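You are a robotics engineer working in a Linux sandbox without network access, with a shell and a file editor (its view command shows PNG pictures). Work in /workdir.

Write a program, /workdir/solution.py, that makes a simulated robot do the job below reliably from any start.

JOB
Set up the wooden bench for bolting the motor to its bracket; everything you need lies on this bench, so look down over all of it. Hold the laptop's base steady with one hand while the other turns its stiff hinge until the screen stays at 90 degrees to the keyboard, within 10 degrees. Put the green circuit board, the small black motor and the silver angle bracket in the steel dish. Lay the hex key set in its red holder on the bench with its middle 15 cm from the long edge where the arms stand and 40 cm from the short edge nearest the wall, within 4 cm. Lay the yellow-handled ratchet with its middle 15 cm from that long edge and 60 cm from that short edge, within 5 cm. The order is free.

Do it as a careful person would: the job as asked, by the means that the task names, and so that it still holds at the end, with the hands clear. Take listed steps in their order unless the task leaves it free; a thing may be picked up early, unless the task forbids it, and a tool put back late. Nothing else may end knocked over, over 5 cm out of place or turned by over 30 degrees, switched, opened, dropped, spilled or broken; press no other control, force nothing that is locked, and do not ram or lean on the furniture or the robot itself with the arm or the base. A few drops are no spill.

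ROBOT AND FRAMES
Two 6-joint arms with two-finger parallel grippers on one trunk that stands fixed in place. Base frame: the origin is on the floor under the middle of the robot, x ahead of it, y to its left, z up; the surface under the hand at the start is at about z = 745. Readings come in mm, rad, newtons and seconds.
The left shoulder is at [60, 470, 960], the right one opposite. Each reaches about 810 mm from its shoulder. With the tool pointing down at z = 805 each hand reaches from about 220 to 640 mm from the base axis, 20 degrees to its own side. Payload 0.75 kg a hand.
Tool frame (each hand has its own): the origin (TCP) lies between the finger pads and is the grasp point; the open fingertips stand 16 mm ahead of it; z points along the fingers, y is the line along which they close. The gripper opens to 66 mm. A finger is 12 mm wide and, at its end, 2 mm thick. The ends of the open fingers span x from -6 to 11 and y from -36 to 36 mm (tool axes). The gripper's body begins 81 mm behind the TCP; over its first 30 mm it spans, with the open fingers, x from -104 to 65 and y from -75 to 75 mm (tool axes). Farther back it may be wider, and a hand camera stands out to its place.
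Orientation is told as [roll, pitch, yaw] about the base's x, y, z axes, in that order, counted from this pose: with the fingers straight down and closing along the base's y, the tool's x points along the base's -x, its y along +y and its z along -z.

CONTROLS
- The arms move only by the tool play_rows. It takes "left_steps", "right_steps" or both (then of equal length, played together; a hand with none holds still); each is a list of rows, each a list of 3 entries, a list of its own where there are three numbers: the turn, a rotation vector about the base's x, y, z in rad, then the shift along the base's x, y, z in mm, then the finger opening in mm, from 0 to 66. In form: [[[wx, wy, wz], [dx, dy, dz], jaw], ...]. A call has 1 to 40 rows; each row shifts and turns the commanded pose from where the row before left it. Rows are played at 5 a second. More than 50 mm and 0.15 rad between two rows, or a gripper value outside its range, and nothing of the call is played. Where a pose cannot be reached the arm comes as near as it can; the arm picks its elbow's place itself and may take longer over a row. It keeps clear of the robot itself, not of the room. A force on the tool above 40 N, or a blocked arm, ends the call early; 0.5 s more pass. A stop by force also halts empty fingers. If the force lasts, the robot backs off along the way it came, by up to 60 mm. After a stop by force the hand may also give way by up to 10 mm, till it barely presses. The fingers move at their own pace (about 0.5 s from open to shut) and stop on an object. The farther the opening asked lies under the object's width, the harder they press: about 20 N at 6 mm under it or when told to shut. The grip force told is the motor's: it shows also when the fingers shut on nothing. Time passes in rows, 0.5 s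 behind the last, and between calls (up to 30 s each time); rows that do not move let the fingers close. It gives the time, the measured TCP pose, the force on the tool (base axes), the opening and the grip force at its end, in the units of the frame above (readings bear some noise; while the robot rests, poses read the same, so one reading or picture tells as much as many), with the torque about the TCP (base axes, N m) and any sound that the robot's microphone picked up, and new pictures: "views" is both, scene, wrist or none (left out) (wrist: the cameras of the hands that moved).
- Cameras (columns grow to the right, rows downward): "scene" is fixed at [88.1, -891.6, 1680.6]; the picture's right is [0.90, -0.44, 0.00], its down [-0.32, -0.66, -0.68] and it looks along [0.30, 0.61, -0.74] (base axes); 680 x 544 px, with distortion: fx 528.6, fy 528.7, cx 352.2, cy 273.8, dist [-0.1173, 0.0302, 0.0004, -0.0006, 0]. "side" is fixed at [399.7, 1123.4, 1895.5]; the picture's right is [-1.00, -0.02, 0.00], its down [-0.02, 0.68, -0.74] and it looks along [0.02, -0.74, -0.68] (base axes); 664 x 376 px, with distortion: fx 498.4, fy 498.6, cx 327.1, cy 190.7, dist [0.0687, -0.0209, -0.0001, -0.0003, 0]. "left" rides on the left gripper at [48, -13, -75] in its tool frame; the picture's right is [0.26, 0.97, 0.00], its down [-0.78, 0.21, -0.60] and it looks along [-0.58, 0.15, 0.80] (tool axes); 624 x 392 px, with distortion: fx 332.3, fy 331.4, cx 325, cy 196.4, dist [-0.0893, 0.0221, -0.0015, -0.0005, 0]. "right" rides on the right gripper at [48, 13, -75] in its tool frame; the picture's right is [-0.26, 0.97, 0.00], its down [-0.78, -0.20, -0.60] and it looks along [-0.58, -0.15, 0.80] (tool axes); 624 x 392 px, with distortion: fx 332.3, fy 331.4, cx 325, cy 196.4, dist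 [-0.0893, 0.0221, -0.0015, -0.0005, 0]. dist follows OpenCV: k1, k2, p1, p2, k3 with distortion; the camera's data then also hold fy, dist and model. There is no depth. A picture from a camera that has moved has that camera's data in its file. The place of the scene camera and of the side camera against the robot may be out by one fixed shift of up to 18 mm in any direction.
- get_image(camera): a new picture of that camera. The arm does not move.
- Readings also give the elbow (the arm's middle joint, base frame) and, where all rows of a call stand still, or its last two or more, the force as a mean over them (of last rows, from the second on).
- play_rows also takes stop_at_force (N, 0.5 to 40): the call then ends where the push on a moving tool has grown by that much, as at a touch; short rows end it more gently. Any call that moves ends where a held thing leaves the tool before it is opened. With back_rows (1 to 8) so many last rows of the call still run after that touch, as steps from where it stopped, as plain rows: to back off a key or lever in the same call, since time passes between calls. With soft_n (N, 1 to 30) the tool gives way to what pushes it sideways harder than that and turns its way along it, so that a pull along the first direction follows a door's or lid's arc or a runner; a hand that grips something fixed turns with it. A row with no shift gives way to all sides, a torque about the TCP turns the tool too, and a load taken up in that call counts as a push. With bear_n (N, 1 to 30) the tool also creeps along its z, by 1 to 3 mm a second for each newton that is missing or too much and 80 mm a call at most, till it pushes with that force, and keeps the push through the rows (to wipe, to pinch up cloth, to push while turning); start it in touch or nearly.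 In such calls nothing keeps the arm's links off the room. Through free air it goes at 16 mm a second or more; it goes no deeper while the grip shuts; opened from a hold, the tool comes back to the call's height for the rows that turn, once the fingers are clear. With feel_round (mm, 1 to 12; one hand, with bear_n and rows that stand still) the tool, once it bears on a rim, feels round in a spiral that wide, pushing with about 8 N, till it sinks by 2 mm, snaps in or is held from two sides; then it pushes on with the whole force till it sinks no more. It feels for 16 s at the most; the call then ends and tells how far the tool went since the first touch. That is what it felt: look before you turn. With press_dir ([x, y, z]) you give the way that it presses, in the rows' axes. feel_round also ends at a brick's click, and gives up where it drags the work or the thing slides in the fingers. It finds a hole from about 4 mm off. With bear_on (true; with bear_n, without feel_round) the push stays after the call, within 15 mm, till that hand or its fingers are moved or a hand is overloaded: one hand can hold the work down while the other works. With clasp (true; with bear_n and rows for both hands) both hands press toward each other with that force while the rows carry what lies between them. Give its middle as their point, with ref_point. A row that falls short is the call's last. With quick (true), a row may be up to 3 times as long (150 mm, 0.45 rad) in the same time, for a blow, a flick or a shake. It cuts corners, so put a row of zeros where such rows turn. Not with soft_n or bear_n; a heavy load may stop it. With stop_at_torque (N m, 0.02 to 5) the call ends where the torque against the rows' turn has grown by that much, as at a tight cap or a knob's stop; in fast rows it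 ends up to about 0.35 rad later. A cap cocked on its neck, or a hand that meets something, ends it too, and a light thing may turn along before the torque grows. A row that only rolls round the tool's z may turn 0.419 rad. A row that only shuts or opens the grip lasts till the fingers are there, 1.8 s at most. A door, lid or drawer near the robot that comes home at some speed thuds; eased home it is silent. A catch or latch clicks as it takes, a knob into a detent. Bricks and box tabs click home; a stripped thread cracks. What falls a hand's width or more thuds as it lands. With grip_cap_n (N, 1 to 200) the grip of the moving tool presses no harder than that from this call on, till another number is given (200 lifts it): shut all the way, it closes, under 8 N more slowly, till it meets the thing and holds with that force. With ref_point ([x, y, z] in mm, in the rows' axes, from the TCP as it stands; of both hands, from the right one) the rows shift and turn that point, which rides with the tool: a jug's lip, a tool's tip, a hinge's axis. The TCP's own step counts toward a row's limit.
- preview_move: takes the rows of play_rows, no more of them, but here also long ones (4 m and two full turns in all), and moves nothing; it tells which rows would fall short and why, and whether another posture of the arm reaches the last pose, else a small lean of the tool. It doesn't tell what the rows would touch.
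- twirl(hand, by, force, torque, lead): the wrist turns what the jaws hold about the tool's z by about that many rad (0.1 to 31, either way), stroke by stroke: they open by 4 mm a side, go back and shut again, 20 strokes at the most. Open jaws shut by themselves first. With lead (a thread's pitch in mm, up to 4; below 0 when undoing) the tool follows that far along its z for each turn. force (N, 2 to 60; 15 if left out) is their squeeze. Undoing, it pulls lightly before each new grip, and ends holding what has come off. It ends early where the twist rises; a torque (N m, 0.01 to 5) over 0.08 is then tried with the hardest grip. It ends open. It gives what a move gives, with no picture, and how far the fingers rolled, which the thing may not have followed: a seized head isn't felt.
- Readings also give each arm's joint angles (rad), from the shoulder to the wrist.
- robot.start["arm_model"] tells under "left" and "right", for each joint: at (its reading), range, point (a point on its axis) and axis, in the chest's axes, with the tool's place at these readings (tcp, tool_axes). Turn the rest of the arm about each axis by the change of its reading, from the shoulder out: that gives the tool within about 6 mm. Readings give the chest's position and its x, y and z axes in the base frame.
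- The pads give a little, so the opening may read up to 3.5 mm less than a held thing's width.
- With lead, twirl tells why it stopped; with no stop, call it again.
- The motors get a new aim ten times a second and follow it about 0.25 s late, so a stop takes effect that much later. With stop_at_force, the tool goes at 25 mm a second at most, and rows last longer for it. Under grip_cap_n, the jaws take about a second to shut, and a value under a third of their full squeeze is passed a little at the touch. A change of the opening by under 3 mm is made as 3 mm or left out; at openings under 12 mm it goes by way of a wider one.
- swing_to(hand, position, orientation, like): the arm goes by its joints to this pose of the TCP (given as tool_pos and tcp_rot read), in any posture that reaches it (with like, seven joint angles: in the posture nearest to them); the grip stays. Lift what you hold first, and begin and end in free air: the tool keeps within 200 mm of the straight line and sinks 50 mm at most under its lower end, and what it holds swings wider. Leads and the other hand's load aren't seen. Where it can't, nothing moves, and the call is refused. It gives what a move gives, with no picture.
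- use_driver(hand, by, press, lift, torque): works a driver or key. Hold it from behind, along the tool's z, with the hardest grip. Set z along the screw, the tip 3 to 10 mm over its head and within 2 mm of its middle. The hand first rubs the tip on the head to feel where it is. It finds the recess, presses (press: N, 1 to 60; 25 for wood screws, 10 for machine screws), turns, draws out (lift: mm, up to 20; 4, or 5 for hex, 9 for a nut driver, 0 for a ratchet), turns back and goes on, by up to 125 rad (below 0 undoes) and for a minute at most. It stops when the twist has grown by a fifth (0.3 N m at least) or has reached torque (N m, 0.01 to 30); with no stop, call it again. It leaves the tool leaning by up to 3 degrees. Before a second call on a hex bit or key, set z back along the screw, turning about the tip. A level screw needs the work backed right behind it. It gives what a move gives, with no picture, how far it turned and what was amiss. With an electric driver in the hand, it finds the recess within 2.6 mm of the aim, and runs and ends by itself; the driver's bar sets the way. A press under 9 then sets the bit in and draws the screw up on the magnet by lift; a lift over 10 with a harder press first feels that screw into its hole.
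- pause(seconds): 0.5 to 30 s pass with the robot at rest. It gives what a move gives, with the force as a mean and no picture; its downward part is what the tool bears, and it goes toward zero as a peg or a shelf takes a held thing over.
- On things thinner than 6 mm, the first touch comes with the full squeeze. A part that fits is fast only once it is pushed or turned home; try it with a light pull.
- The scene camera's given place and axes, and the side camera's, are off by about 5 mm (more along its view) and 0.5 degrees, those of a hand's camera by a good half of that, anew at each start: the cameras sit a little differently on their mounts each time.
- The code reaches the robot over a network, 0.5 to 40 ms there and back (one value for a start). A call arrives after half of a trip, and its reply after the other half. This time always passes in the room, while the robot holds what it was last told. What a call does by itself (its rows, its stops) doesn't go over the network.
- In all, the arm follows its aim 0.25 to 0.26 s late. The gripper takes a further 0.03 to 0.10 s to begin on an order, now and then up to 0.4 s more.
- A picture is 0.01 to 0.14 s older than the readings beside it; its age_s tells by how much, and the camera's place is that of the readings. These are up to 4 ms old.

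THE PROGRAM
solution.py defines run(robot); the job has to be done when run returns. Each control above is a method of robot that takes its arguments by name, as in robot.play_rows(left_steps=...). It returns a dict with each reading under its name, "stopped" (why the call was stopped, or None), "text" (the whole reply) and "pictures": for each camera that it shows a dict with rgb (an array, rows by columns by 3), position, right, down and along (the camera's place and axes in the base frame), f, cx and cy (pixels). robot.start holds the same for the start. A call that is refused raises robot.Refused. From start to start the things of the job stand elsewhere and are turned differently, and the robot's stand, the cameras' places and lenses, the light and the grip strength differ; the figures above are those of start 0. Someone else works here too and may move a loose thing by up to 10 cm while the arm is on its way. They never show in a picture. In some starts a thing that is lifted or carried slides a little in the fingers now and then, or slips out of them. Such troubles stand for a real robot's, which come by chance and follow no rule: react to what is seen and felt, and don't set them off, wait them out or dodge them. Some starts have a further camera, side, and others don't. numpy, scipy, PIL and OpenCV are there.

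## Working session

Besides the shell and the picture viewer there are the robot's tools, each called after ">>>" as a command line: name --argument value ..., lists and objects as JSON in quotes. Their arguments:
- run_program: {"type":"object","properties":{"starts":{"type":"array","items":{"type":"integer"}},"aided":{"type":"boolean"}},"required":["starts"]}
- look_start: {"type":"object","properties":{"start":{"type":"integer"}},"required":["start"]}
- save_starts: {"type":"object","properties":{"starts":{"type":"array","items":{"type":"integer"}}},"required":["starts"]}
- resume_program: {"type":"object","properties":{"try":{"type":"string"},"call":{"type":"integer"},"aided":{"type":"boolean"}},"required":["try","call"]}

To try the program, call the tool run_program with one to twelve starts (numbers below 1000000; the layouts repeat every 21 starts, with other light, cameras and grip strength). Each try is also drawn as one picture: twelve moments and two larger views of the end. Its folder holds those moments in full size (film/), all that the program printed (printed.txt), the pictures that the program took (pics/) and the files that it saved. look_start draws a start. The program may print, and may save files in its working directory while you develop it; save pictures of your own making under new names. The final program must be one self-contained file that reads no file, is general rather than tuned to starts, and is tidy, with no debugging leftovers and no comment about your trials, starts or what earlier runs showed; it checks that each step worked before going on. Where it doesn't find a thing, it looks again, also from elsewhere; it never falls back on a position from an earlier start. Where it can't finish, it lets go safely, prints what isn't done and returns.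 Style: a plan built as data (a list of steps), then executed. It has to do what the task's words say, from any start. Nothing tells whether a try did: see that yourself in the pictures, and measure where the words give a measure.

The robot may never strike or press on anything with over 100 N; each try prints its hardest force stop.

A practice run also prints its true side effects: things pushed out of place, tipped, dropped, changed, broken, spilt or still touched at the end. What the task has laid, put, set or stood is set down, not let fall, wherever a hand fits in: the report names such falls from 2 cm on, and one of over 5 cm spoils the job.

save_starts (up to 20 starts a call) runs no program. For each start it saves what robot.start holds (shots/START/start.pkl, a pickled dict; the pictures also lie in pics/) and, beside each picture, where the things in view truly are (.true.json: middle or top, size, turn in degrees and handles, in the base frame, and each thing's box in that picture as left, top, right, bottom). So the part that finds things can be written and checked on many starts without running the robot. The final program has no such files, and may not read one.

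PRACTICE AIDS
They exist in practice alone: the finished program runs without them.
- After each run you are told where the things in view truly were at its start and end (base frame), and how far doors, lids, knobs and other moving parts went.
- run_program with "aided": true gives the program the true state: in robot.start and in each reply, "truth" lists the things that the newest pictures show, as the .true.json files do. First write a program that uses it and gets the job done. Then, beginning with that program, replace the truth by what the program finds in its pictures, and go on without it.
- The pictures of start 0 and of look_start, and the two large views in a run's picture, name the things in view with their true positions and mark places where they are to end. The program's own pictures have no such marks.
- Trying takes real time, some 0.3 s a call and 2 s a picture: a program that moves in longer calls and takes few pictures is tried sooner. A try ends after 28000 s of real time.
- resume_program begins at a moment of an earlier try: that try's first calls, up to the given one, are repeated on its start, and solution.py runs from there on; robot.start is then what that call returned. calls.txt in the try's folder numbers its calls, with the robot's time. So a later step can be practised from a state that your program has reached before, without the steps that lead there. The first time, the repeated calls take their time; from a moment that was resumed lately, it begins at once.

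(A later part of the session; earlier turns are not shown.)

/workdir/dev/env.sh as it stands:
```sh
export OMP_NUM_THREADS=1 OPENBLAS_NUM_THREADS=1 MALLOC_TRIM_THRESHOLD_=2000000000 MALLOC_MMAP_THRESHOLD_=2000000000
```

>>> run_program --starts '[231,232,233,234,235,236,237,238,239,240,241,248]' --aided true

```text
start 231: the program ran to its end; ended at 474 s after 169 calls; force stops 0; side effects: none; picture: runs/025_start231/film.png
truly, at the start (base frame, mm): laptop middle [671.0, -146.0, 754.0], turned -78.0 degrees; laptop lid middle [479.0, -188.0, 857.0], turned to 130.3 degrees (shut 0.0, open 135.0); driver board middle [365.0, 43.0, 754.0], turned -126.0 degrees; steel parts dish middle [535.0, 221.0, 767.0], turned -14.0 degrees; stepper motor middle [417.0, -145.0, 774.0], turned 14.0 degrees; angle bracket middle [470.0, -75.0, 760.0], turned 93.0 degrees; hex key set middle [251.0, 92.0, 759.0], turned -9.0 degrees; packing bench top [525.0, -75.0, 745.0], turned -90.0 degrees; ratchet middle [410.0, -452.0, 761.0], turned 154.0 degrees
truly, at the end (base frame, mm): laptop middle [671.0, -146.0, 754.0], turned -78.0 degrees; laptop lid middle [558.0, -171.0, 886.0], turned to 87.4 degrees (shut 0.0, open 135.0); driver board middle [528.0, 214.0, 758.0], turned 151.0 degrees; steel parts dish middle [533.0, 224.0, 767.0], turned -12.0 degrees; stepper motor middle [550.0, 247.0, 779.0], turned 149.0 degrees; angle bracket middle [532.0, 212.0, 782.0], turned 150.0 degrees; hex key set middle [353.0, 47.0, 759.0], turned 90.0 degrees; ratchet middle [351.0, -147.0, 761.0], turned -45.0 degrees
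truly, parts that move: laptop lid turns from 0 (shut) to 135 (open) degrees: 130.3 at the start, 87.4 to 130.6 on the way, 87.4 at the end; laptop power button slides from 0 (shut) to 2 (open) mm: -0 at the start, -0 to -0 on the way, -0 at the end
[169 464s] end; cpu 167 wall 1279

start 232: the program ran to its end; ended at 434 s after 165 calls; force stops 0; side effects: none; picture: runs/025_start232/film.png
truly, at the start (base frame, mm): laptop middle [671.0, -120.0, 754.0], turned -124.0 degrees; laptop lid middle [508.0, -10.0, 857.0], turned to 130.3 degrees (shut 0.0, open 135.0); driver board middle [367.0, 38.0, 754.0], turned -120.0 degrees; steel parts dish middle [566.0, 217.0, 767.0], turned -175.0 degrees; stepper motor middle [276.0, -322.0, 774.0], turned -157.0 degrees; angle bracket middle [263.0, -99.0, 760.0], turned -153.0 degrees; hex key set middle [362.0, 302.0, 759.0], turned 55.0 degrees; packing bench top [525.0, -125.0, 745.0], turned -90.0 degrees; ratchet middle [356.0, -417.0, 761.0], turned 74.0 degrees
truly, at the end (base frame, mm): laptop middle [671.0, -120.0, 754.0], turned -124.0 degrees; laptop lid middle [578.0, -57.0, 886.0], turned to 86.1 degrees (shut 0.0, open 135.0); driver board middle [554.0, 223.0, 760.0], turned 60.0 degrees; steel parts dish middle [564.0, 217.0, 767.0], turned -174.0 degrees; stepper motor middle [586.0, 200.0, 779.0], turned 61.0 degrees; angle bracket middle [552.0, 221.0, 784.0], turned 61.0 degrees; hex key set middle [356.0, -9.0, 759.0], turned 60.0 degrees; packing bench top [525.0, -125.0, 745.0], turned -90.0 degrees; ratchet middle [343.0, -205.0, 761.0], turned 134.0 degrees
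truly, parts that move: laptop lid turns from 0 (shut) to 135 (open) degrees: 130.3 at the start, 86.1 to 130.5 on the way, 86.1 at the end; laptop power button slides from 0 (shut) to 2 (open) mm: -0 at the start, -0 to -0 on the way, -0 at the end
[165 424s] end; cpu 138 wall 1147

start 233: the program ran to its end; ended at 474 s after 185 calls; force stops 0; side effects: none; picture: runs/025_start233/film.png
truly, at the start (base frame, mm): laptop middle [715.0, -204.0, 754.0], turned -94.0 degrees; laptop lid middle [519.0, -191.0, 857.0], turned to 130.3 degrees (shut 0.0, open 135.0); driver board middle [357.0, -182.0, 754.0], turned 80.0 degrees; steel parts dish middle [553.0, 153.0, 767.0], turned 111.0 degrees; stepper motor middle [450.0, -321.0, 774.0], turned 113.0 degrees; angle bracket middle [505.0, -254.0, 760.0], turned 92.0 degrees; hex key set middle [343.0, 40.0, 759.0], turned -52.0 degrees; packing bench top [575.0, -225.0, 745.0], turned -90.0 degrees; ratchet middle [325.0, -471.0, 761.0], turned 165.0 degrees
truly, at the end (base frame, mm): laptop middle [715.0, -204.0, 754.0], turned -94.0 degrees; laptop lid middle [590.0, -196.0, 886.0], turned to 92.2 degrees (shut 0.0, open 135.0); driver board middle [540.0, 153.0, 758.0], turned -88.0 degrees; steel parts dish middle [551.0, 153.0, 767.0], turned 112.0 degrees; stepper motor middle [580.0, 153.0, 779.0], turned 91.0 degrees; angle bracket middle [538.0, 144.0, 782.0], turned 1.0 degrees; hex key set middle [404.0, -99.0, 759.0], turned -76.0 degrees; packing bench top [575.0, -225.0, 745.0], turned -90.0 degrees; ratchet middle [398.0, -301.0, 761.0], turned -150.0 degrees
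truly, parts that move: laptop lid turns from 0 (shut) to 135 (open) degrees: 130.3 at the start, 92.2 to 130.5 on the way, 92.2 at the end; laptop power button slides from 0 (shut) to 2 (open) mm: -0 at the start, -0 to -0 on the way, -0 at the end
[185 464s] end; cpu 143 wall 1347

start 234: the program ran to its end; ended at 398 s after 145 calls; force stops 0; side effects: none; picture: runs/025_start234/film.png
truly, at the start (base frame, mm): laptop middle [695.0, -172.0, 754.0], turned -8.0 degrees; laptop lid middle [667.0, -367.0, 857.0], turned to 130.3 degrees (shut 0.0, open 135.0); driver board middle [402.0, 41.0, 754.0], turned -158.0 degrees; steel parts dish middle [391.0, 235.0, 767.0], turned -157.0 degrees; stepper motor middle [459.0, -267.0, 774.0], turned 68.0 degrees; angle bracket middle [450.0, -91.0, 760.0], turned -25.0 degrees; hex key set middle [274.0, 43.0, 759.0], turned -154.0 degrees; packing bench top [525.0, -125.0, 745.0], turned -90.0 degrees; ratchet middle [475.0, -532.0, 761.0], turned -70.0 degrees; laptop power button middle [532.0, -250.0, 764.0], slid to -0.0 (shut 0.0, open 2.0)
truly, at the end (base frame, mm): laptop middle [695.0, -172.0, 754.0], turned -8.0 degrees; laptop lid middle [678.0, -294.0, 886.0], turned to 91.4 degrees (shut 0.0, open 135.0); driver board middle [383.0, 230.0, 758.0], turned 106.0 degrees; steel parts dish middle [391.0, 234.0, 767.0], turned -155.0 degrees; stepper motor middle [419.0, 241.0, 779.0], turned 14.0 degrees; angle bracket middle [381.0, 216.0, 782.0], turned 15.0 degrees; hex key set middle [356.0, -10.0, 759.0], turned -61.0 degrees; packing bench top [525.0, -125.0, 745.0], turned -90.0 degrees; ratchet middle [346.0, -200.0, 761.0], turned -134.0 degrees
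truly, parts that move: laptop lid turns from 0 (shut) to 135 (open) degrees: 130.3 at the start, 91.4 to 130.7 on the way, 91.4 at the end; laptop power button slides from 0 (shut) to 2 (open) mm: -0 at the start, -0 to -0 on the way, -0 at the end
[145 389s] end; cpu 139 wall 1117

start 235: the program ran to its end; ended at 447 s after 165 calls; force stops 0; side effects: none; picture: runs/025_start235/film.png
truly, at the start (base frame, mm): laptop middle [669.0, -113.0, 754.0], turned -8.0 degrees; laptop lid middle [641.0, -308.0, 857.0], turned to 130.3 degrees (shut 0.0, open 135.0); driver board middle [370.0, 81.0, 754.0], turned -39.0 degrees; steel parts dish middle [548.0, 253.0, 767.0], turned 147.0 degrees; stepper motor middle [375.0, -264.0, 774.0], turned -124.0 degrees; angle bracket middle [390.0, -163.0, 760.0], turned 70.0 degrees; hex key set middle [230.0, 274.0, 759.0], turned -74.0 degrees; packing bench top [525.0, -75.0, 745.0], turned -90.0 degrees; ratchet middle [391.0, -413.0, 761.0], turned 38.0 degrees; laptop power button middle [506.0, -191.0, 764.0], slid to -0.0 (shut 0.0, open 2.0)
truly, at the end (base frame, mm): laptop middle [669.0, -113.0, 754.0], turned -8.0 degrees; laptop lid middle [652.0, -234.0, 886.0], turned to 90.8 degrees (shut 0.0, open 135.0); driver board middle [556.0, 268.0, 760.0], turned -30.0 degrees; steel parts dish middle [549.0, 256.0, 767.0], turned 148.0 degrees; stepper motor middle [536.0, 232.0, 779.0], turned -31.0 degrees; angle bracket middle [569.0, 271.0, 785.0], turned 59.0 degrees; hex key set middle [346.0, 47.0, 759.0], turned 51.0 degrees; packing bench top [525.0, -75.0, 745.0], turned -90.0 degrees; ratchet middle [350.0, -149.0, 761.0], turned 60.0 degrees
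truly, parts that move: laptop lid turns from 0 (shut) to 135 (open) degrees: 130.3 at the start, 90.8 to 130.6 on the way, 90.8 at the end; laptop power button slides from 0 (shut) to 2 (open) mm: -0 at the start, -0 to -0 on the way, -0 at the end
[165 437s] end; cpu 144 wall 1208

start 236: the program ran to its end; ended at 408 s after 146 calls; force stops 0; side effects: none; picture: runs/025_start236/film.png
truly, at the start (base frame, mm): laptop middle [665.0, 128.0, 754.0], turned -10.0 degrees; laptop lid middle [633.0, -66.0, 857.0], turned to 130.3 degrees (shut 0.0, open 135.0); driver board middle [384.0, 286.0, 754.0], turned -28.0 degrees; steel parts dish middle [513.0, 389.0, 767.0], turned -92.0 degrees; stepper motor middle [422.0, 36.0, 774.0], turned -77.0 degrees; angle bracket middle [381.0, -30.0, 760.0], turned 102.0 degrees; hex key set middle [260.0, 225.0, 759.0], turned 54.0 degrees; packing bench top [525.0, 25.0, 745.0], turned -90.0 degrees; ratchet middle [501.0, -353.0, 761.0], turned 103.0 degrees
truly, at the end (base frame, mm): laptop middle [665.0, 128.0, 754.0], turned -10.0 degrees; laptop lid middle [645.0, 8.0, 886.0], turned to 90.3 degrees (shut 0.0, open 135.0); driver board middle [523.0, 368.0, 760.0], turned -165.0 degrees; steel parts dish middle [520.0, 381.0, 767.0], turned -92.0 degrees; stepper motor middle [517.0, 409.0, 779.0], turned 15.0 degrees; angle bracket middle [538.0, 360.0, 785.0], turned 105.0 degrees; hex key set middle [355.0, 144.0, 759.0], turned 60.0 degrees; packing bench top [525.0, 25.0, 745.0], turned -90.0 degrees; ratchet middle [355.0, -53.0, 761.0], turned -45.0 degrees
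truly, parts that move: laptop lid turns from 0 (shut) to 135 (open) degrees: 130.3 at the start, 90.3 to 130.6 on the way, 90.3 at the end; laptop power button slides from 0 (shut) to 2 (open) mm: -0 at the start, -0 to -0 on the way, -0 at the end
[44 176s] !! put the circuit board in the dish: what the left hand held has slipped
[146 399s] end; cpu 150 wall 1099

start 237: the program ran to its end; ended at 370 s after 129 calls; force stops 0; side effects: none; picture: runs/025_start237/film.png
truly, at the start (base frame, mm): laptop middle [606.0, -140.0, 754.0], turned -90.0 degrees; laptop lid middle [409.0, -141.0, 857.0], turned to 130.3 degrees (shut 0.0, open 135.0); driver board middle [288.0, 7.0, 754.0], turned 90.0 degrees; steel parts dish middle [481.0, 279.0, 767.0], turned 2.0 degrees; stepper motor middle [331.0, -82.0, 774.0], turned -132.0 degrees; angle bracket middle [358.0, 11.0, 760.0], turned 2.0 degrees; hex key set middle [265.0, 230.0, 759.0], turned 175.0 degrees; packing bench top [525.0, -75.0, 745.0], turned -90.0 degrees; ratchet middle [394.0, -325.0, 761.0], turned 65.0 degrees
truly, at the end (base frame, mm): laptop middle [606.0, -140.0, 754.0], turned -90.0 degrees; laptop lid middle [480.0, -141.0, 886.0], turned to 92.8 degrees (shut 0.0, open 135.0); driver board middle [490.0, 260.0, 760.0], turned -165.0 degrees; steel parts dish middle [486.0, 271.0, 767.0], turned 2.0 degrees; stepper motor middle [481.0, 297.0, 779.0], turned 16.0 degrees; angle bracket middle [493.0, 251.0, 785.0], turned -75.0 degrees; hex key set middle [352.0, 53.0, 759.0], turned -91.0 degrees; packing bench top [525.0, -75.0, 745.0], turned -90.0 degrees; ratchet middle [354.0, -143.0, 761.0], turned -57.0 degrees
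truly, parts that move: laptop lid turns from 0 (shut) to 135 (open) degrees: 130.3 at the start, 92.8 to 130.5 on the way, 92.8 at the end; laptop power button slides from 0 (shut) to 2 (open) mm: -0 at the start, -0 to -0 on the way, -0 at the end
[48 176s] !! put the motor in the dish: the motor lies otherwise than planned
[129 362s] end; cpu 145 wall 1087

start 238: the program ran to its end; ended at 505 s after 189 calls; force stops 0; side effects: none; picture: runs/025_start238/film.png
truly, at the start (base frame, mm): laptop middle [630.0, -130.0, 754.0], turned -90.0 degrees; laptop lid middle [433.0, -130.0, 857.0], turned to 130.3 degrees (shut 0.0, open 135.0); driver board middle [252.0, -52.0, 754.0], turned 36.0 degrees; steel parts dish middle [538.0, 217.0, 767.0], turned -126.0 degrees; stepper motor middle [364.0, -269.0, 774.0], turned 94.0 degrees; angle bracket middle [393.0, -179.0, 760.0], turned 128.0 degrees; hex key set middle [290.0, 147.0, 759.0], turned -101.0 degrees; packing bench top [525.0, -125.0, 745.0], turned -90.0 degrees; ratchet middle [435.0, -386.0, 761.0], turned 151.0 degrees
truly, at the end (base frame, mm): laptop middle [630.0, -130.0, 754.0], turned -90.0 degrees; laptop lid middle [509.0, -130.0, 886.0], turned to 90.1 degrees (shut 0.0, open 135.0); driver board middle [544.0, 205.0, 760.0], turned 15.0 degrees; steel parts dish middle [541.0, 216.0, 767.0], turned -127.0 degrees; stepper motor middle [535.0, 244.0, 779.0], turned 105.0 degrees; angle bracket middle [550.0, 199.0, 784.0], turned 105.0 degrees; hex key set middle [357.0, -10.0, 759.0], turned -60.0 degrees; packing bench top [525.0, -125.0, 745.0], turned -90.0 degrees; ratchet middle [357.0, -200.0, 761.0], turned -46.0 degrees
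truly, parts that move: laptop lid turns from 0 (shut) to 135 (open) degrees: 130.3 at the start, 90.1 to 130.5 on the way, 90.1 at the end; laptop power button slides from 0 (shut) to 2 (open) mm: -0 at the start, -0 to -0 on the way, -0 at the end
[28 137s] !! put the circuit board in the dish: the circuit board lies otherwise than planned
[37 161s] !! put the circuit board in the dish: what the left hand held has slipped
[189 495s] end; cpu 177 wall 1468

start 239: the program ran to its end; ended at 435 s after 168 calls; force stops 0; side effects: none; picture: runs/025_start239/film.png
truly, at the start (base frame, mm): laptop middle [702.0, -234.0, 754.0], turned -93.0 degrees; laptop lid middle [506.0, -223.0, 857.0], turned to 130.3 degrees (shut 0.0, open 135.0); driver board middle [418.0, -27.0, 754.0], turned 92.0 degrees; steel parts dish middle [430.0, 197.0, 767.0], turned -10.0 degrees; stepper motor middle [479.0, -345.0, 774.0], turned 59.0 degrees; angle bracket middle [354.0, -226.0, 760.0], turned 48.0 degrees; hex key set middle [289.0, 110.0, 759.0], turned 111.0 degrees; packing bench top [525.0, -175.0, 745.0], turned -90.0 degrees; ratchet middle [299.0, -422.0, 761.0], turned -56.0 degrees
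truly, at the end (base frame, mm): laptop middle [702.0, -234.0, 754.0], turned -93.0 degrees; laptop lid middle [577.0, -227.0, 886.0], turned to 92.3 degrees (shut 0.0, open 135.0); driver board middle [418.0, 202.0, 758.0], turned 60.0 degrees; steel parts dish middle [427.0, 198.0, 767.0], turned -11.0 degrees; stepper motor middle [449.0, 179.0, 779.0], turned -120.0 degrees; angle bracket middle [416.0, 197.0, 782.0], turned 59.0 degrees; hex key set middle [350.0, -46.0, 759.0], turned -87.0 degrees; packing bench top [525.0, -175.0, 745.0], turned -90.0 degrees; ratchet middle [353.0, -249.0, 761.0], turned -45.0 degrees
truly, parts that move: laptop lid turns from 0 (shut) to 135 (open) degrees: 130.3 at the start, 92.3 to 130.5 on the way, 92.3 at the end; laptop power button slides from 0 (shut) to 2 (open) mm: -0 at the start, -0 to -0 on the way, -0 at the end
[168 427s] end; cpu 137 wall 1126

start 240: the program ran to its end; ended at 377 s after 132 calls; force stops 1, the hardest at 40 N; side effects: none; picture: runs/025_start240/film.png
truly, at the start (base frame, mm): laptop middle [647.0, 103.0, 754.0], turned -8.0 degrees; laptop lid middle [621.0, -92.0, 857.0], turned to 130.3 degrees (shut 0.0, open 135.0); driver board middle [293.0, 289.0, 754.0], turned -25.0 degrees; steel parts dish middle [461.0, 428.0, 767.0], turned 164.0 degrees; stepper motor middle [270.0, -109.0, 774.0], turned -16.0 degrees; angle bracket middle [225.0, 86.0, 760.0], turned 166.0 degrees; hex key set middle [286.0, 430.0, 759.0], turned -97.0 degrees; packing bench top [475.0, 75.0, 745.0], turned -90.0 degrees; ratchet middle [488.0, -273.0, 761.0], turned 3.0 degrees
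truly, at the end (base frame, mm): laptop middle [647.0, 103.0, 754.0], turned -8.0 degrees; laptop lid middle [631.0, -21.0, 886.0], turned to 91.8 degrees (shut 0.0, open 135.0); driver board middle [455.0, 431.0, 759.0], turned 60.0 degrees; steel parts dish middle [465.0, 426.0, 767.0], turned 166.0 degrees; stepper motor middle [489.0, 412.0, 780.0], turned 60.0 degrees; angle bracket middle [454.0, 428.0, 783.0], turned 59.0 degrees; hex key set middle [288.0, 191.0, 759.0], turned 105.0 degrees; packing bench top [475.0, 75.0, 745.0], turned -90.0 degrees; ratchet middle [289.0, -8.0, 761.0], turned 120.0 degrees
truly, parts that move: laptop lid turns from 0 (shut) to 135 (open) degrees: 130.3 at the start, 91.8 to 130.7 on the way, 91.8 at the end
[30 138s] !! put the circuit board in the dish: the circuit board lies otherwise than planned
[132 369s] end; cpu 136 wall 1047

start 241: the program ran to its end; ended at 462 s after 163 calls; force stops 0; side effects: none; picture: runs/025_start241/film.png
truly, at the start (base frame, mm): laptop middle [606.0, -92.0, 754.0], turned -174.0 degrees; laptop lid middle [587.0, 104.0, 857.0], turned to 130.3 degrees (shut 0.0, open 135.0); driver board middle [223.0, -11.0, 754.0], turned -136.0 degrees; steel parts dish middle [461.0, 178.0, 767.0], turned -89.0 degrees; stepper motor middle [225.0, -223.0, 774.0], turned -35.0 degrees; angle bracket middle [360.0, -81.0, 760.0], turned -163.0 degrees; hex key set middle [254.0, 214.0, 759.0], turned -17.0 degrees; packing bench top [475.0, -125.0, 745.0], turned -90.0 degrees; ratchet middle [281.0, -356.0, 761.0], turned -36.0 degrees
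truly, at the end (base frame, mm): laptop middle [606.0, -92.0, 754.0], turned -174.0 degrees; laptop lid middle [594.0, 31.0, 886.0], turned to 91.5 degrees (shut 0.0, open 135.0); driver board middle [479.0, 174.0, 760.0], turned -90.0 degrees; steel parts dish middle [467.0, 174.0, 767.0], turned -89.0 degrees; stepper motor middle [438.0, 174.0, 779.0], turned 1.0 degrees; angle bracket middle [487.0, 167.0, 784.0], turned 0.0 degrees; hex key set middle [301.0, -4.0, 759.0], turned 90.0 degrees; packing bench top [475.0, -125.0, 745.0], turned -90.0 degrees; ratchet middle [306.0, -199.0, 761.0], turned 60.0 degrees
truly, parts that move: laptop lid turns from 0 (shut) to 135 (open) degrees: 130.3 at the start, 91.5 to 130.7 on the way, 91.5 at the end; laptop power button slides from 0 (shut) to 2 (open) mm: -0 at the start, -0 to -0 on the way, -0 at the end
[163 451s] end; cpu 160 wall 1307

start 248: the program ran to its end; ended at 757 s after 276 calls; force stops 4, the hardest at 40 N; side effects: none; picture: runs/025_start248/film.png
truly, at the start (base frame, mm): laptop middle [641.0, 296.0, 754.0], turned -130.0 degrees; laptop lid middle [489.0, 421.0, 857.0], turned to 130.3 degrees (shut 0.0, open 135.0); driver board middle [392.0, 201.0, 754.0], turned 29.0 degrees; steel parts dish middle [329.0, 390.0, 767.0], turned -120.0 degrees; stepper motor middle [435.0, -22.0, 774.0], turned -93.0 degrees; angle bracket middle [486.0, 110.0, 760.0], turned -6.0 degrees; hex key set middle [234.0, 104.0, 759.0], turned -174.0 degrees; packing bench top [566.0, 177.0, 745.0], turned -45.0 degrees; ratchet middle [629.0, -133.0, 761.0], turned -45.0 degrees
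truly, at the end (base frame, mm): laptop middle [633.0, 288.0, 754.0], turned -128.0 degrees; laptop lid middle [538.0, 362.0, 887.0], turned to 89.6 degrees (shut 0.0, open 135.0); driver board middle [345.0, 397.0, 758.0], turned 149.0 degrees; steel parts dish middle [347.0, 402.0, 767.0], turned -120.0 degrees; stepper motor middle [366.0, 424.0, 779.0], turned -31.0 degrees; angle bracket middle [328.0, 377.0, 777.0], turned -118.0 degrees; hex key set middle [353.0, 145.0, 759.0], turned 134.0 degrees; packing bench top [566.0, 177.0, 745.0], turned -45.0 degrees; ratchet middle [698.0, -71.0, 761.0], turned -83.0 degrees
truly, parts that move: laptop lid turns from 0 (shut) to 135 (open) degrees: 130.3 at the start, 89.6 to 135 on the way, 89.6 at the end; laptop power button slides from 0 (shut) to 2 (open) mm: -0 at the start, -0 to -0 on the way, -0 at the end
[227 584s] !! lay the ratchet at its place: the ratchet is not where it was
[234 604s] !! lay the ratchet at its place: no way to reach the ratchet and its place
[241 626s] !! lay the ratchet at its place: no way to reach the ratchet and its place
[250 661s] !! lay the ratchet at its place: no way to reach the ratchet and its place
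[257 685s] !! lay the ratchet at its place: no way to reach the ratchet and its place
[266 719s] !! lay the ratchet at its place: no way to reach the ratchet and its place
[273 740s] !! lay the ratchet at its place: no way to reach the ratchet and its place
[276 748s] !! NOT DONE: lay the ratchet at its place
[276 748s] end; cpu 267 wall 2030
```

```bash
cd /workdir && cp dev/solution_024.py solution.py
```

```text
(no output)
```

```bash
cd /workdir && cut -c1-200 runs/025_start248/log.txt | tail -75
```

```text
[93 250s]  measure lap:-2,3,0°,lid134/135
[94 250s]   calibrate r 0.48 J[ 0.9  0.4 -0.2 -3.6  0.5 -2.1] B[-2.  4. -3.] [-2.3  0.6  8.8] ben:-5,4,-0° lap:-3,4,-0°,lid134/135
[99 276s]   calibrate l 0.74 J[-0.4  0.2 -0.2  0.7  1.3  1. ] B[1. 0. 3.] [ 4.1 -2.3 -6.6] ben:-5,4,-0° lap:-2,4,-0°,lid134/135
[101 284s]  measure lap:-3,4,-0°,lid91/90
[107 308s]  measure lap:-3,4,-0°,lid91/90
[107 308s] slide laptop left [36. 45. -0.] [459. 107. 772.] lean 20 [ 0.3  0.2 -0.9] ([594.0, 240.0, 754.0], -129.0, 0, [745.0, 764.0])
[109 325s]   calibrate l 0.40 J[-0.4  0.1 -0.3  0.7  1.3  1. ] B[ 1. -0.  3.] [ 4.1 -2.3 -6.6] ben:-5,4,-0° lap:-2,3,-0°,lid91/90
[122 350s]    STOP stopped in row 5 (left hand): the arm was blocked (hand on something outside); the commanded pose is now the m
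[129 362s]  measure lap:-4,4,-1°,lid90/90
[129 362s]  slid ([633.0, 288.0, 754.0], -128.0, 0, [745.0, 764.0])
[129 362s] move circuit board left final lean 0 roll 0 [320. 374.   4.] 510
[131 383s]   inspect l boa:-1,-1,-1° m 1.78 s 0.90 J[-0.4  0.  -0.1  0.6  1.4  0.9] B[ 1. -0.  2.]
[133 386s]   inspect l boa:-1,-1,-0° m 1.75 s 0.81 J[-0.3  0.1 -0.1  0.6  1.5  0.8] B[ 1. -0.  2.]
[138 396s]  took w 28.8 off [ 2.  3. -1.]
[140 402s]   inspect l dis:-1,-0,0° m 1.20 s 0.36 J[-0.4  0.   0.1  0.7  1.5  0.8] B[ 1. -1.  0.]
[148 416s]   inspect l dis:-5,-0,0° m 1.39 s 0.73 J[-0.4  0.   0.1  0.7  1.5  0.8] B[ 2. -1. -1.]
[148 416s]  put ([328.0, 373.0, 760.0], 150.0, 3, [749.0, 770.0])
[148 416s] move motor left final lean 27 roll 0 [344. 403.   4.] 420
[150 426s]   inspect l mot:-2,-2,-4° m 1.61 s 0.52 J[-0.4 -0.2 -0.1  0.7  1.4  1.1] B[ 1. -1. -2.]
[152 429s]   inspect l mot:-2,-1,-3° m 1.62 s 0.42 J[-0.3 -0.2 -0.1  0.7  1.4  1.2] B[ 1. -1. -3.]
[158 440s]  took w 33.6 off [ 0.6  1.5 -0.7]
[160 447s]   inspect l dis:-2,4,0° m 1.16 s 0.82 J[-0.1  0.1  0.1  0.4  1.4  1.2] B[ 2.  3. -0.]
[168 461s]   inspect l dis:-3,2,0° m 1.63 s 0.84 J[-0.   0.2  0.1  0.3  1.6  1.3] B[ 2.  3. -1.]
[168 461s]  put ([355.0, 402.0, 779.0], -29.0, 4, [749.0, 809.0])
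[168 461s] move angle bracket left final lean 0 roll 0 [324. 373.  22.] 240
[170 465s]   inspect l bra:-2,2,-1° m 1.61 s 0.76 J[-0.1  0.   0.1  0.4  1.6  1.1] B[ 2.  2. -1.]
[172 468s]   inspect l bra:-2,2,-0° m 1.69 s 0.79 J[-0.  -0.   0.   0.4  1.6  1.1] B[ 2.  2. -1.]
[177 477s]  took w 1.9 off [ 0.1 -4.4  1.7]
[179 484s]   inspect l dis:-4,2,0° m 0.99 s 0.68 J[ 0.  -0.1  0.2  0.4  1.6  1. ] B[ 2.  1. -2.]
[188 500s]   inspect l dis:-5,-1,0° m 1.28 s 0.78 J[-0.  -0.2  0.2  1.   1.7  0.9] B[ 2.  1. -3.]
[188 500s]  put ([328.0, 377.0, 777.0], -118.0, 34, [751.0, 804.0])
[188 500s] move hex key set left final lean 27 roll 0 [351. 144.   0.] 315
[190 512s]   inspect l key:-1,3,-0° m 1.55 s 0.46 J[-0.2 -0.2  0.3  0.9  1.6  0.8] B[ 3.  1. -2.]
[192 514s]   inspect l key:-1,3,1° m 1.52 s 0.48 J[-0.2 -0.2  0.3  0.9  1.6  0.8] B[ 3.  1. -2.]
[197 524s]  took w 35.5 off [ 0.  -0.2  0.1]
[207 541s]   inspect l key:-4,0,0° m 1.70 s 0.77 J[-0.3 -0.1  0.3  1.1  1.8  0.8] B[ 1.  2. -2.]
[207 541s]  put ([353.0, 145.0, 759.0], 134.0, 0, [745.0, 773.0])
[207 541s] slide ratchet right [-59. -37.   0.] [ 624. -122.  765.] lean 35 [ 0.3  0.5 -0.8] ([629.0, -133.0, 761.0], -45.0, 0, [745.0, 777.0])
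[210 551s]   calibrate r FAILED J[ 0.9  0.6 -0.7 -3.6  0.8 -2.1] B[-3.  4. -2.] [-2.3  0.6  8.8] ben:-2,2,-0° lap:-5,2,-0°,lid90/90
[225 576s]  measure rat:-147,-103,37°!!
[225 576s]  slid ([698.0, -71.0, 761.0], -83.0, 0, [745.0, 777.0])
[225 576s] move ratchet right final lean 27 roll 0 [492.   3.   0.] 15
[227 584s] !! lay the ratchet at its place: the ratchet is not where it was
[231 596s]   calibrate l 0.62 J[-0.6 -0.2  0.2  0.9  1.1  1. ] B[-0.  1. -2.] [ 4.1 -2.3 -6.6] ben:-2,2,-0° lap:-5,2,-0°,lid90/90
[234 604s]   calibrate r 0.65 J[ 1.   0.6 -0.7 -3.6  0.9 -2.2] B[-2.  3. -3.] [-2.3  0.6  8.8] ben:-2,2,-0° lap:-5,3,-0°,lid90/90
[234 604s] loose 4 rat:-4,4,1°
[234 604s] !! lay the ratchet at its place: no way to reach the ratchet and its place
[238 618s]   calibrate l 0.65 J[-0.6 -0.2  0.1  0.8  1.1  1. ] B[-0.  1. -2.] [ 4.1 -2.3 -6.6] ben:-2,2,-0° lap:-5,3,-0°,lid90/90
[241 626s]   calibrate r 0.55 J[ 1.   0.7 -0.7 -3.6  0.9 -2.1] B[-2.  4. -3.] [-2.3  0.6  8.8] ben:-2,2,-0° lap:-5,3,-0°,lid90/90
[241 626s] loose 4 rat:-3,4,-0°
[241 626s] !! lay the ratchet at its place: no way to reach the ratchet and its place
[243 637s]  measure lap:-5,3,-0°,lid90/90
[244 637s]  measure key:-2,1,1°
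[247 653s]   calibrate l 0.65 J[-0.6 -0.3  0.1  0.7  1.2  1. ] B[-1.  1. -2.] [ 4.1 -2.3 -6.6] ben:-2,2,-0° lap:-5,3,-0°,lid90/90
[250 661s]   calibrate r 0.54 J[ 1.1  0.8 -0.7 -3.6  0.9 -2.1] B[-2.  4. -3.] [-2.3  0.6  8.8] ben:-2,2,-0° lap:-5,3,-0°,lid90/90
[250 661s] loose 4 rat:-4,5,-0°
[250 661s] !! lay the ratchet at its place: no way to reach the ratchet and its place
[254 677s]   calibrate l 0.66 J[-0.6 -0.3  0.   0.7  1.1  1. ] B[-1.  1. -2.] [ 4.1 -2.3 -6.6] ben:-2,2,-0° lap:-5,3,-0°,lid90/90
[257 685s]   calibrate r 0.50 J[ 1.1  0.8 -0.7 -3.5  0.9 -2.1] B[-2.  4. -3.] [-2.3  0.6  8.8] ben:-2,2,-0° lap:-5,3,-0°,lid90/90
[257 685s] loose 4 rat:-5,5,-1°
[257 685s] !! lay the ratchet at its place: no way to reach the ratchet and its place
[259 695s]  measure lap:-5,3,-0°,lid90/90
[260 695s]  measure key:-3,2,1°
[263 711s]   calibrate l 0.65 J[-0.6 -0.3  0.1  0.7  1.2  1. ] B[-1.  1. -2.] [ 4.1 -2.3 -6.6] ben:-2,2,-0° lap:-5,3,-0°,lid90/90
[266 719s]   calibrate r 0.52 J[ 1.1  0.8 -0.7 -3.6  0.9 -2. ] B[-2.  5. -3.] [-2.3  0.6  8.8] ben:-2,2,-0° lap:-4,3,-0°,lid90/90
[266 719s] loose 4 rat:-1,5,0°
[266 719s] !! lay the ratchet at its place: no way to reach the ratchet and its place
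[270 732s]   calibrate l 0.66 J[-0.5 -0.3  0.1  0.6  1.2  1. ] B[-1.  1. -2.] [ 4.1 -2.3 -6.6] ben:-2,2,-0° lap:-4,3,-0°,lid90/90
[273 740s]   calibrate r 0.51 J[ 1.1  0.8 -0.7 -3.6  0.9 -2. ] B[-2.  5. -3.] [-2.3  0.6  8.8] ben:-2,2,-0° lap:-4,3,-0°,lid90/90
[273 740s] loose 4 rat:-2,5,0°
[273 740s] !! lay the ratchet at its place: no way to reach the ratchet and its place
[275 748s]  measure lap:-4,3,-0°,lid90/90
[276 748s]  measure key:-2,3,1°
[276 748s] !! NOT DONE: lay the ratchet at its place
[276 748s] end; cpu 267 wall 2030
```

View /workdir/runs/025_start248/film.png

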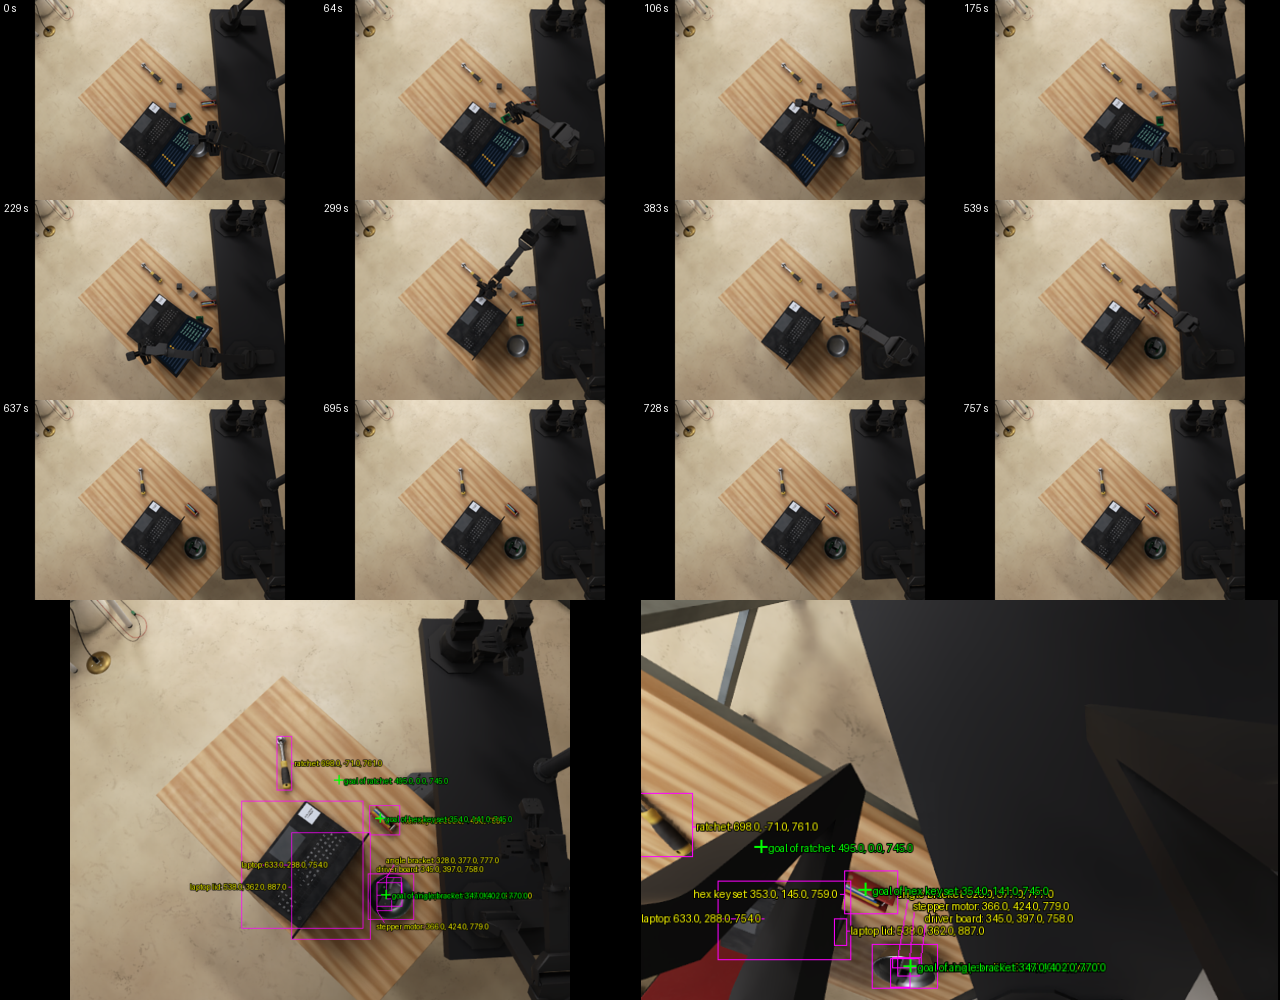

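```bash
cd /workdir/dev && . ./env.sh && python sh.py 025_start248 210 210t 225 && cut -c1-200 ../runs/025_start248/log.txt | head -42 && sed -n 205,227p ../runs/025_start248/calls.txt | cut -c1-220
```

```text
[3 10s] furniture 1 ben:-1,0,0° lap:-0,-0,1°,lid146/130
[5 27s]   calibrate l 0.44 J[-0.4  0.5 -0.4  0.7  1.1  0.8] B[ 1. -0. -0.] [ 4.1 -2.3 -5.5] ben:-5,1,0° lap:-3,-1,1°,lid147/130
[8 37s]   calibrate r 0.59 J[ 1.6  0.3 -0.  -3.7  0.6 -1.4] B[-1.  0. -1.] [-2.3  0.6  8.8] ben:-5,0,-0° lap:-4,-1,1°,lid147/130
[8 37s] loose 3 dis:-4,-1,0° key:-2,-1,-2° boa:-2,-2,0° rat:-5,0,-0° mot:-3,-2,-7° bra:-3,-3,1°
[8 37s] lid holder right [574.  43. 776.] lean 50 spot [-103.3  210.     0. ] lean 80
[8 37s] move circuit board left final lean 14 roll 0 [290. 224.   0.] 90
[11 59s]   inspect l boa:-2,-2,-1° m 1.65 s 0.87 J[-0.2  0.1  0.2  0.7  1.   0.9] B[ 2. -1.  3.]
[13 64s]   inspect l boa:-2,-2,-1° m 1.79 s 0.81 J[-0.2  0.1  0.1  0.8  1.1  0.9] B[ 3. -1.  3.]
[18 74s]  took w 28.8 off [ 1.4 -6.2  2. ]
[27 89s]   inspect l boa:-2,-1,-1° m 1.78 s 0.83 J[-0.2  0.1  0.1  0.7  1.2  0.8] B[ 3. -0.  2.]
[27 89s]  put ([300.0, 223.0, 754.0], 91.0, 0, [745.0, 763.0])
[27 89s] lid holder right [574.  46. 776.] lean 50 spot [-103.3  210.     0. ] lean 80
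[27 89s] move angle bracket left final lean 0 roll 0 [335.  32.   0.] 45
[29 100s]   inspect l bra:-2,-1,0° m 1.74 s 0.74 J[-0.3  0.   0.2  0.7  1.1  0.9] B[ 2. -1.  2.]
[31 103s]   inspect l bra:-2,-2,0° m 1.69 s 0.75 J[-0.2  0.   0.2  0.7  1.1  0.9] B[ 2. -1.  2.]
[36 113s]  took w 1.9 off [-2.1  0.3 -1.6]
[45 128s]   inspect l bra:-3,0,0° m 1.72 s 0.56 J[-0.3  0.2  0.2  0.6  1.1  0.8] B[ 2. -1.  3.]
[45 128s]  put ([338.0, 30.0, 760.0], 45.0, 0, [745.0, 775.0])
[45 128s] lid holder right [574.  47. 776.] lean 50 spot [-103.3  210.     0. ] lean 65
[45 128s] slide laptop left [-43. -53.   0.] [720. 461. 766.] lean 28 [ 0.4  0.2 -0.9] ([641.0, 296.0, 754.0], -130.0, 0, [745.0, 764.0])
[47 138s]   calibrate l 0.77 J[-0.5  0.3 -0.3  0.7  1.1  0.9] B[2. 1. 3.] [ 4.1 -2.3 -6.6] ben:-5,4,-0° lap:-3,2,1°,lid147/130
[59 162s]    STOP stopped in row 8 (left hand): the force on the tool passed its limit at 40 N (the readings are from after the 
[63 170s]    STOP stopped in row 5 (left hand): the force on the tool passed its limit at 40 N (the readings are from after the 
[69 182s]    STOP stopped in row 3 (left hand): the force on the tool passed its limit at 40 N (the readings are from after the 
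[72 188s]    STOP stopped in row 7 (left hand): the force on the tool passed its limit at 40 N (the readings are from after the 
[75 192s]  measure lap:-1,3,0°,lid134/135
[75 192s]  slid ([612.0, 263.0, 754.0], -129.0, 0, [745.0, 764.0])
[75 192s] lid holder right [519.  95. 776.] lean 50 spot [-103.3  210.     0. ] lean 80
[75 192s] slide laptop left [-14. -18.   0.] [694. 430. 767.] lean 20 [ 0.3  0.1 -0.9] ([612.0, 263.0, 754.0], -129.0, 0, [745.0, 764.0])
[77 204s]   calibrate l 0.66 J[-0.4  0.3 -0.3  0.8  1.1  1. ] B[2. 1. 3.] [ 4.1 -2.3 -6.6] ben:-5,4,-0° lap:-3,3,0°,lid134/135
[90 229s]  measure lap:-2,4,0°,lid134/135
[90 229s]  slid ([594.0, 240.0, 754.0], -129.0, 0, [745.0, 764.0])
[90 229s] lid holder right [565.  41. 778.] lean 44 spot [-103.3  210.     0. ] lean 80
[93 250s]  measure lap:-2,3,0°,lid134/135
[94 250s]   calibrate r 0.48 J[ 0.9  0.4 -0.2 -3.6  0.5 -2.1] B[-2.  4. -3.] [-2.3  0.6  8.8] ben:-5,4,-0° lap:-3,4,-0°,lid134/135
[99 276s]   calibrate l 0.74 J[-0.4  0.2 -0.2  0.7  1.3  1. ] B[1. 0. 3.] [ 4.1 -2.3 -6.6] ben:-5,4,-0° lap:-2,4,-0°,lid134/135
[101 284s]  measure lap:-3,4,-0°,lid91/90
[107 308s]  measure lap:-3,4,-0°,lid91/90
[107 308s] slide laptop left [36. 45. -0.] [459. 107. 772.] lean 20 [ 0.3  0.2 -0.9] ([594.0, 240.0, 754.0], -129.0, 0, [745.0, 764.0])
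[109 325s]   calibrate l 0.40 J[-0.4  0.1 -0.3  0.7  1.3  1. ] B[ 1. -0.  3.] [ 4.1 -2.3 -6.6] ben:-5,4,-0° lap:-2,3,-0°,lid91/90
[122 350s]    STOP stopped in row 5 (left hand): the arm was blocked (hand on something outside); the commanded pose is now the m
[129 362s]  measure lap:-4,4,-1°,lid90/90
205 539.4 s play_rows
206 540.7 s play_rows
207 540.7 s get_image
208 545.8 s play_rows
209 551.0 s play_rows
210 551.0 s get_image
211 553.0 s play_rows
212 554.5 s play_rows
213 556.3 s play_rows
214 557.6 s play_rows
215 558.9 s play_rows
216 560.3 s play_rows
217 562.4 s play_rows
218 564.3 s play_rows
219 566.2 s play_rows
220 568.2 s play_rows
221 570.2 s play_rows
222 572.1 s play_rows
223 573.9 s play_rows
224 576.2 s play_rows
225 576.2 s get_image
226 583.8 s play_rows
227 583.8 s get_image
```

View /workdir/dev/m.png

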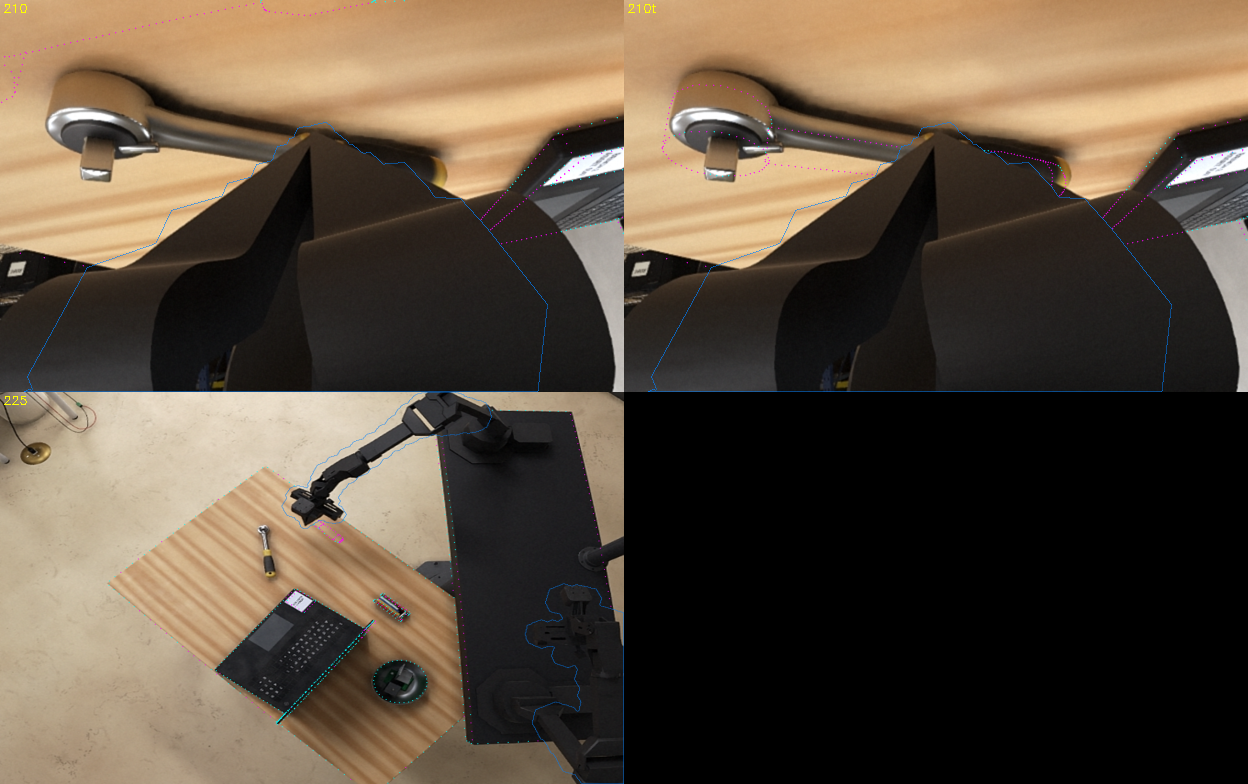

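```bash
cd /workdir && ls -d runs/* | sed 's/_.*//' | uniq -c | tr '\n' ' '; echo; for r in runs/*; do if [ -f $r/log.txt ]; then f=$r/log.txt; else f=$r/printed.txt; fi; if grep -q "slipped" $f; then echo "== $r"; grep -A3 "slipped" $f | grep -v calibrate | cut -c1-150; fi; done | head -150
```

```text
      2 runs/016       8 runs/017      12 runs/018       1 runs/019       4 runs/020       4 runs/021       4 runs/022      12 runs/023      10 runs/024      12 runs/025 
== runs/016_start2
[208 460s] !! lay the hex key set at its place: what the right hand held has slipped out
[216 476s] loose 4 key:-1,1,-0°
== runs/017_start0
[147 355s] !! lay the hex key set at its place: what the left hand held has slipped out
[155 368s] loose 4 key:-1,-0,0°
== runs/018_start13
[140 332s] !! lay the hex key set at its place: what the left hand held has slipped out
[148 347s] loose 4 key:-3,-2,-0°
== runs/018_start18
[128 320s] !! lay the ratchet at its place: what the right hand held has slipped out
[136 333s] loose 4 rat:-1,5,1°
== runs/018_start27
[174 646s] !! put the circuit board in the dish: what the left hand held has slipped out
[182 660s] loose 4 boa:-1,-0,0°
--
[220 734s] !! put the motor in the dish: what the left hand held has slipped out
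[228 748s] loose 4 mot:-2,2,-8°
--
[317 953s] !! lay the ratchet at its place: what the right hand held has slipped out
[325 966s] loose 4 rat:-2,3,0°
== runs/018_start47
[116 290s] !! lay the ratchet at its place: what the right hand held has slipped out
[124 306s] loose 4 rat:-1,0,0°
== runs/018_start66
[95 345s] !! put the circuit board in the dish: what the left hand held has slipped out
[103 360s] loose 4 boa:-0,0,-1°
--
[193 533s] !! lay the hex key set at its place: what the left hand held has slipped out
[201 546s] loose 4 key:-1,-0,-0°
== runs/018_start79
[62 191s] !! put the motor in the dish: what the right hand held has slipped out
[70 204s] loose 4 motor:none
--
[272 748s] !! lay the hex key set at its place: what the left hand held has slipped out
[280 760s] loose 4 key:-2,2,0° motor:none
== runs/020_start17
[102 428s] !! lay the hex key set at its place: what the left hand held has slipped
[103 429s]   let go left [237. 101. 809.] 12.1
--
[142 529s] !! lay the ratchet at its place: what the right hand held has slipped
[143 531s]   let go right [ 612. -127.  804.] 12.1
--
[234 802s] !! lay the ratchet at its place: what the right hand held has slipped
[235 803s]   let go right [ 585. -106.  871.] 12.1
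== runs/020_start38
[191 649s] !! lay the ratchet at its place: what the right hand held has slipped
[192 650s]   let go right [ 616. -130.  802.] 12.0
== runs/021_start17
[342 1206s] !! lay the ratchet at its place: what the right hand held has slipped
[343 1207s]   let go right [ 616. -127.  799.] 12.1
--
[394 1337s] !! lay the ratchet at its place: what the right hand held has slipped
[395 1338s]   let go right [ 633. -122.  797.] 12.1
[396 1339s]    STOP stopped in row 4 (right hand): the force on the tool passed its limit at 40 N (the readings are from after the
--
[578 2004s] !! put the motor in the dish: what the left hand held has slipped
[579 2006s]   let go left [440. -20. 822.] 12.1
== runs/021_start38
[368 1282s] !! lay the ratchet at its place: what the right hand held has slipped
[369 1284s]   let go right [481.   7. 811.] 12.0
== runs/021_start59
[361 1212s] !! lay the ratchet at its place: what the right hand held has slipped
[362 1213s]   let go right [ 611. -126.  801.] 12.0
== runs/022_start101
[336 966s] !! lay the ratchet at its place: what the right hand held has slipped
[337 967s]   let go right [457. -80. 798.] 12.0
== runs/023_start208
lay the hex key set at its place: what the left hand held has slipped
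lay the ratchet at its place: what the right hand held has slipped
== runs/025_start236
[44 176s] !! put the circuit board in the dish: what the left hand held has slipped
[44 176s] move circuit board left final lean 0 roll 0 [516. 371.   4.] 195
[47 190s]   inspect l boa:1,-0,-0° m 1.64 s 0.85 J[ 0.3 -0.3  0.  -1.1  0.5 -2.3] B[ 1. -2. -1.]
[49 193s]   inspect l boa:1,-0,-0° m 1.72 s 0.84 J[ 0.3 -0.3  0.  -1.1  0.6 -2.3] B[ 1. -2.  0.]
== runs/025_start238
[37 161s] !! put the circuit board in the dish: what the left hand held has slipped
[38 162s]   let go left [333. -80. 806.] 12.0grep: runs/019_start17/printed.txt: No such file or directory
```

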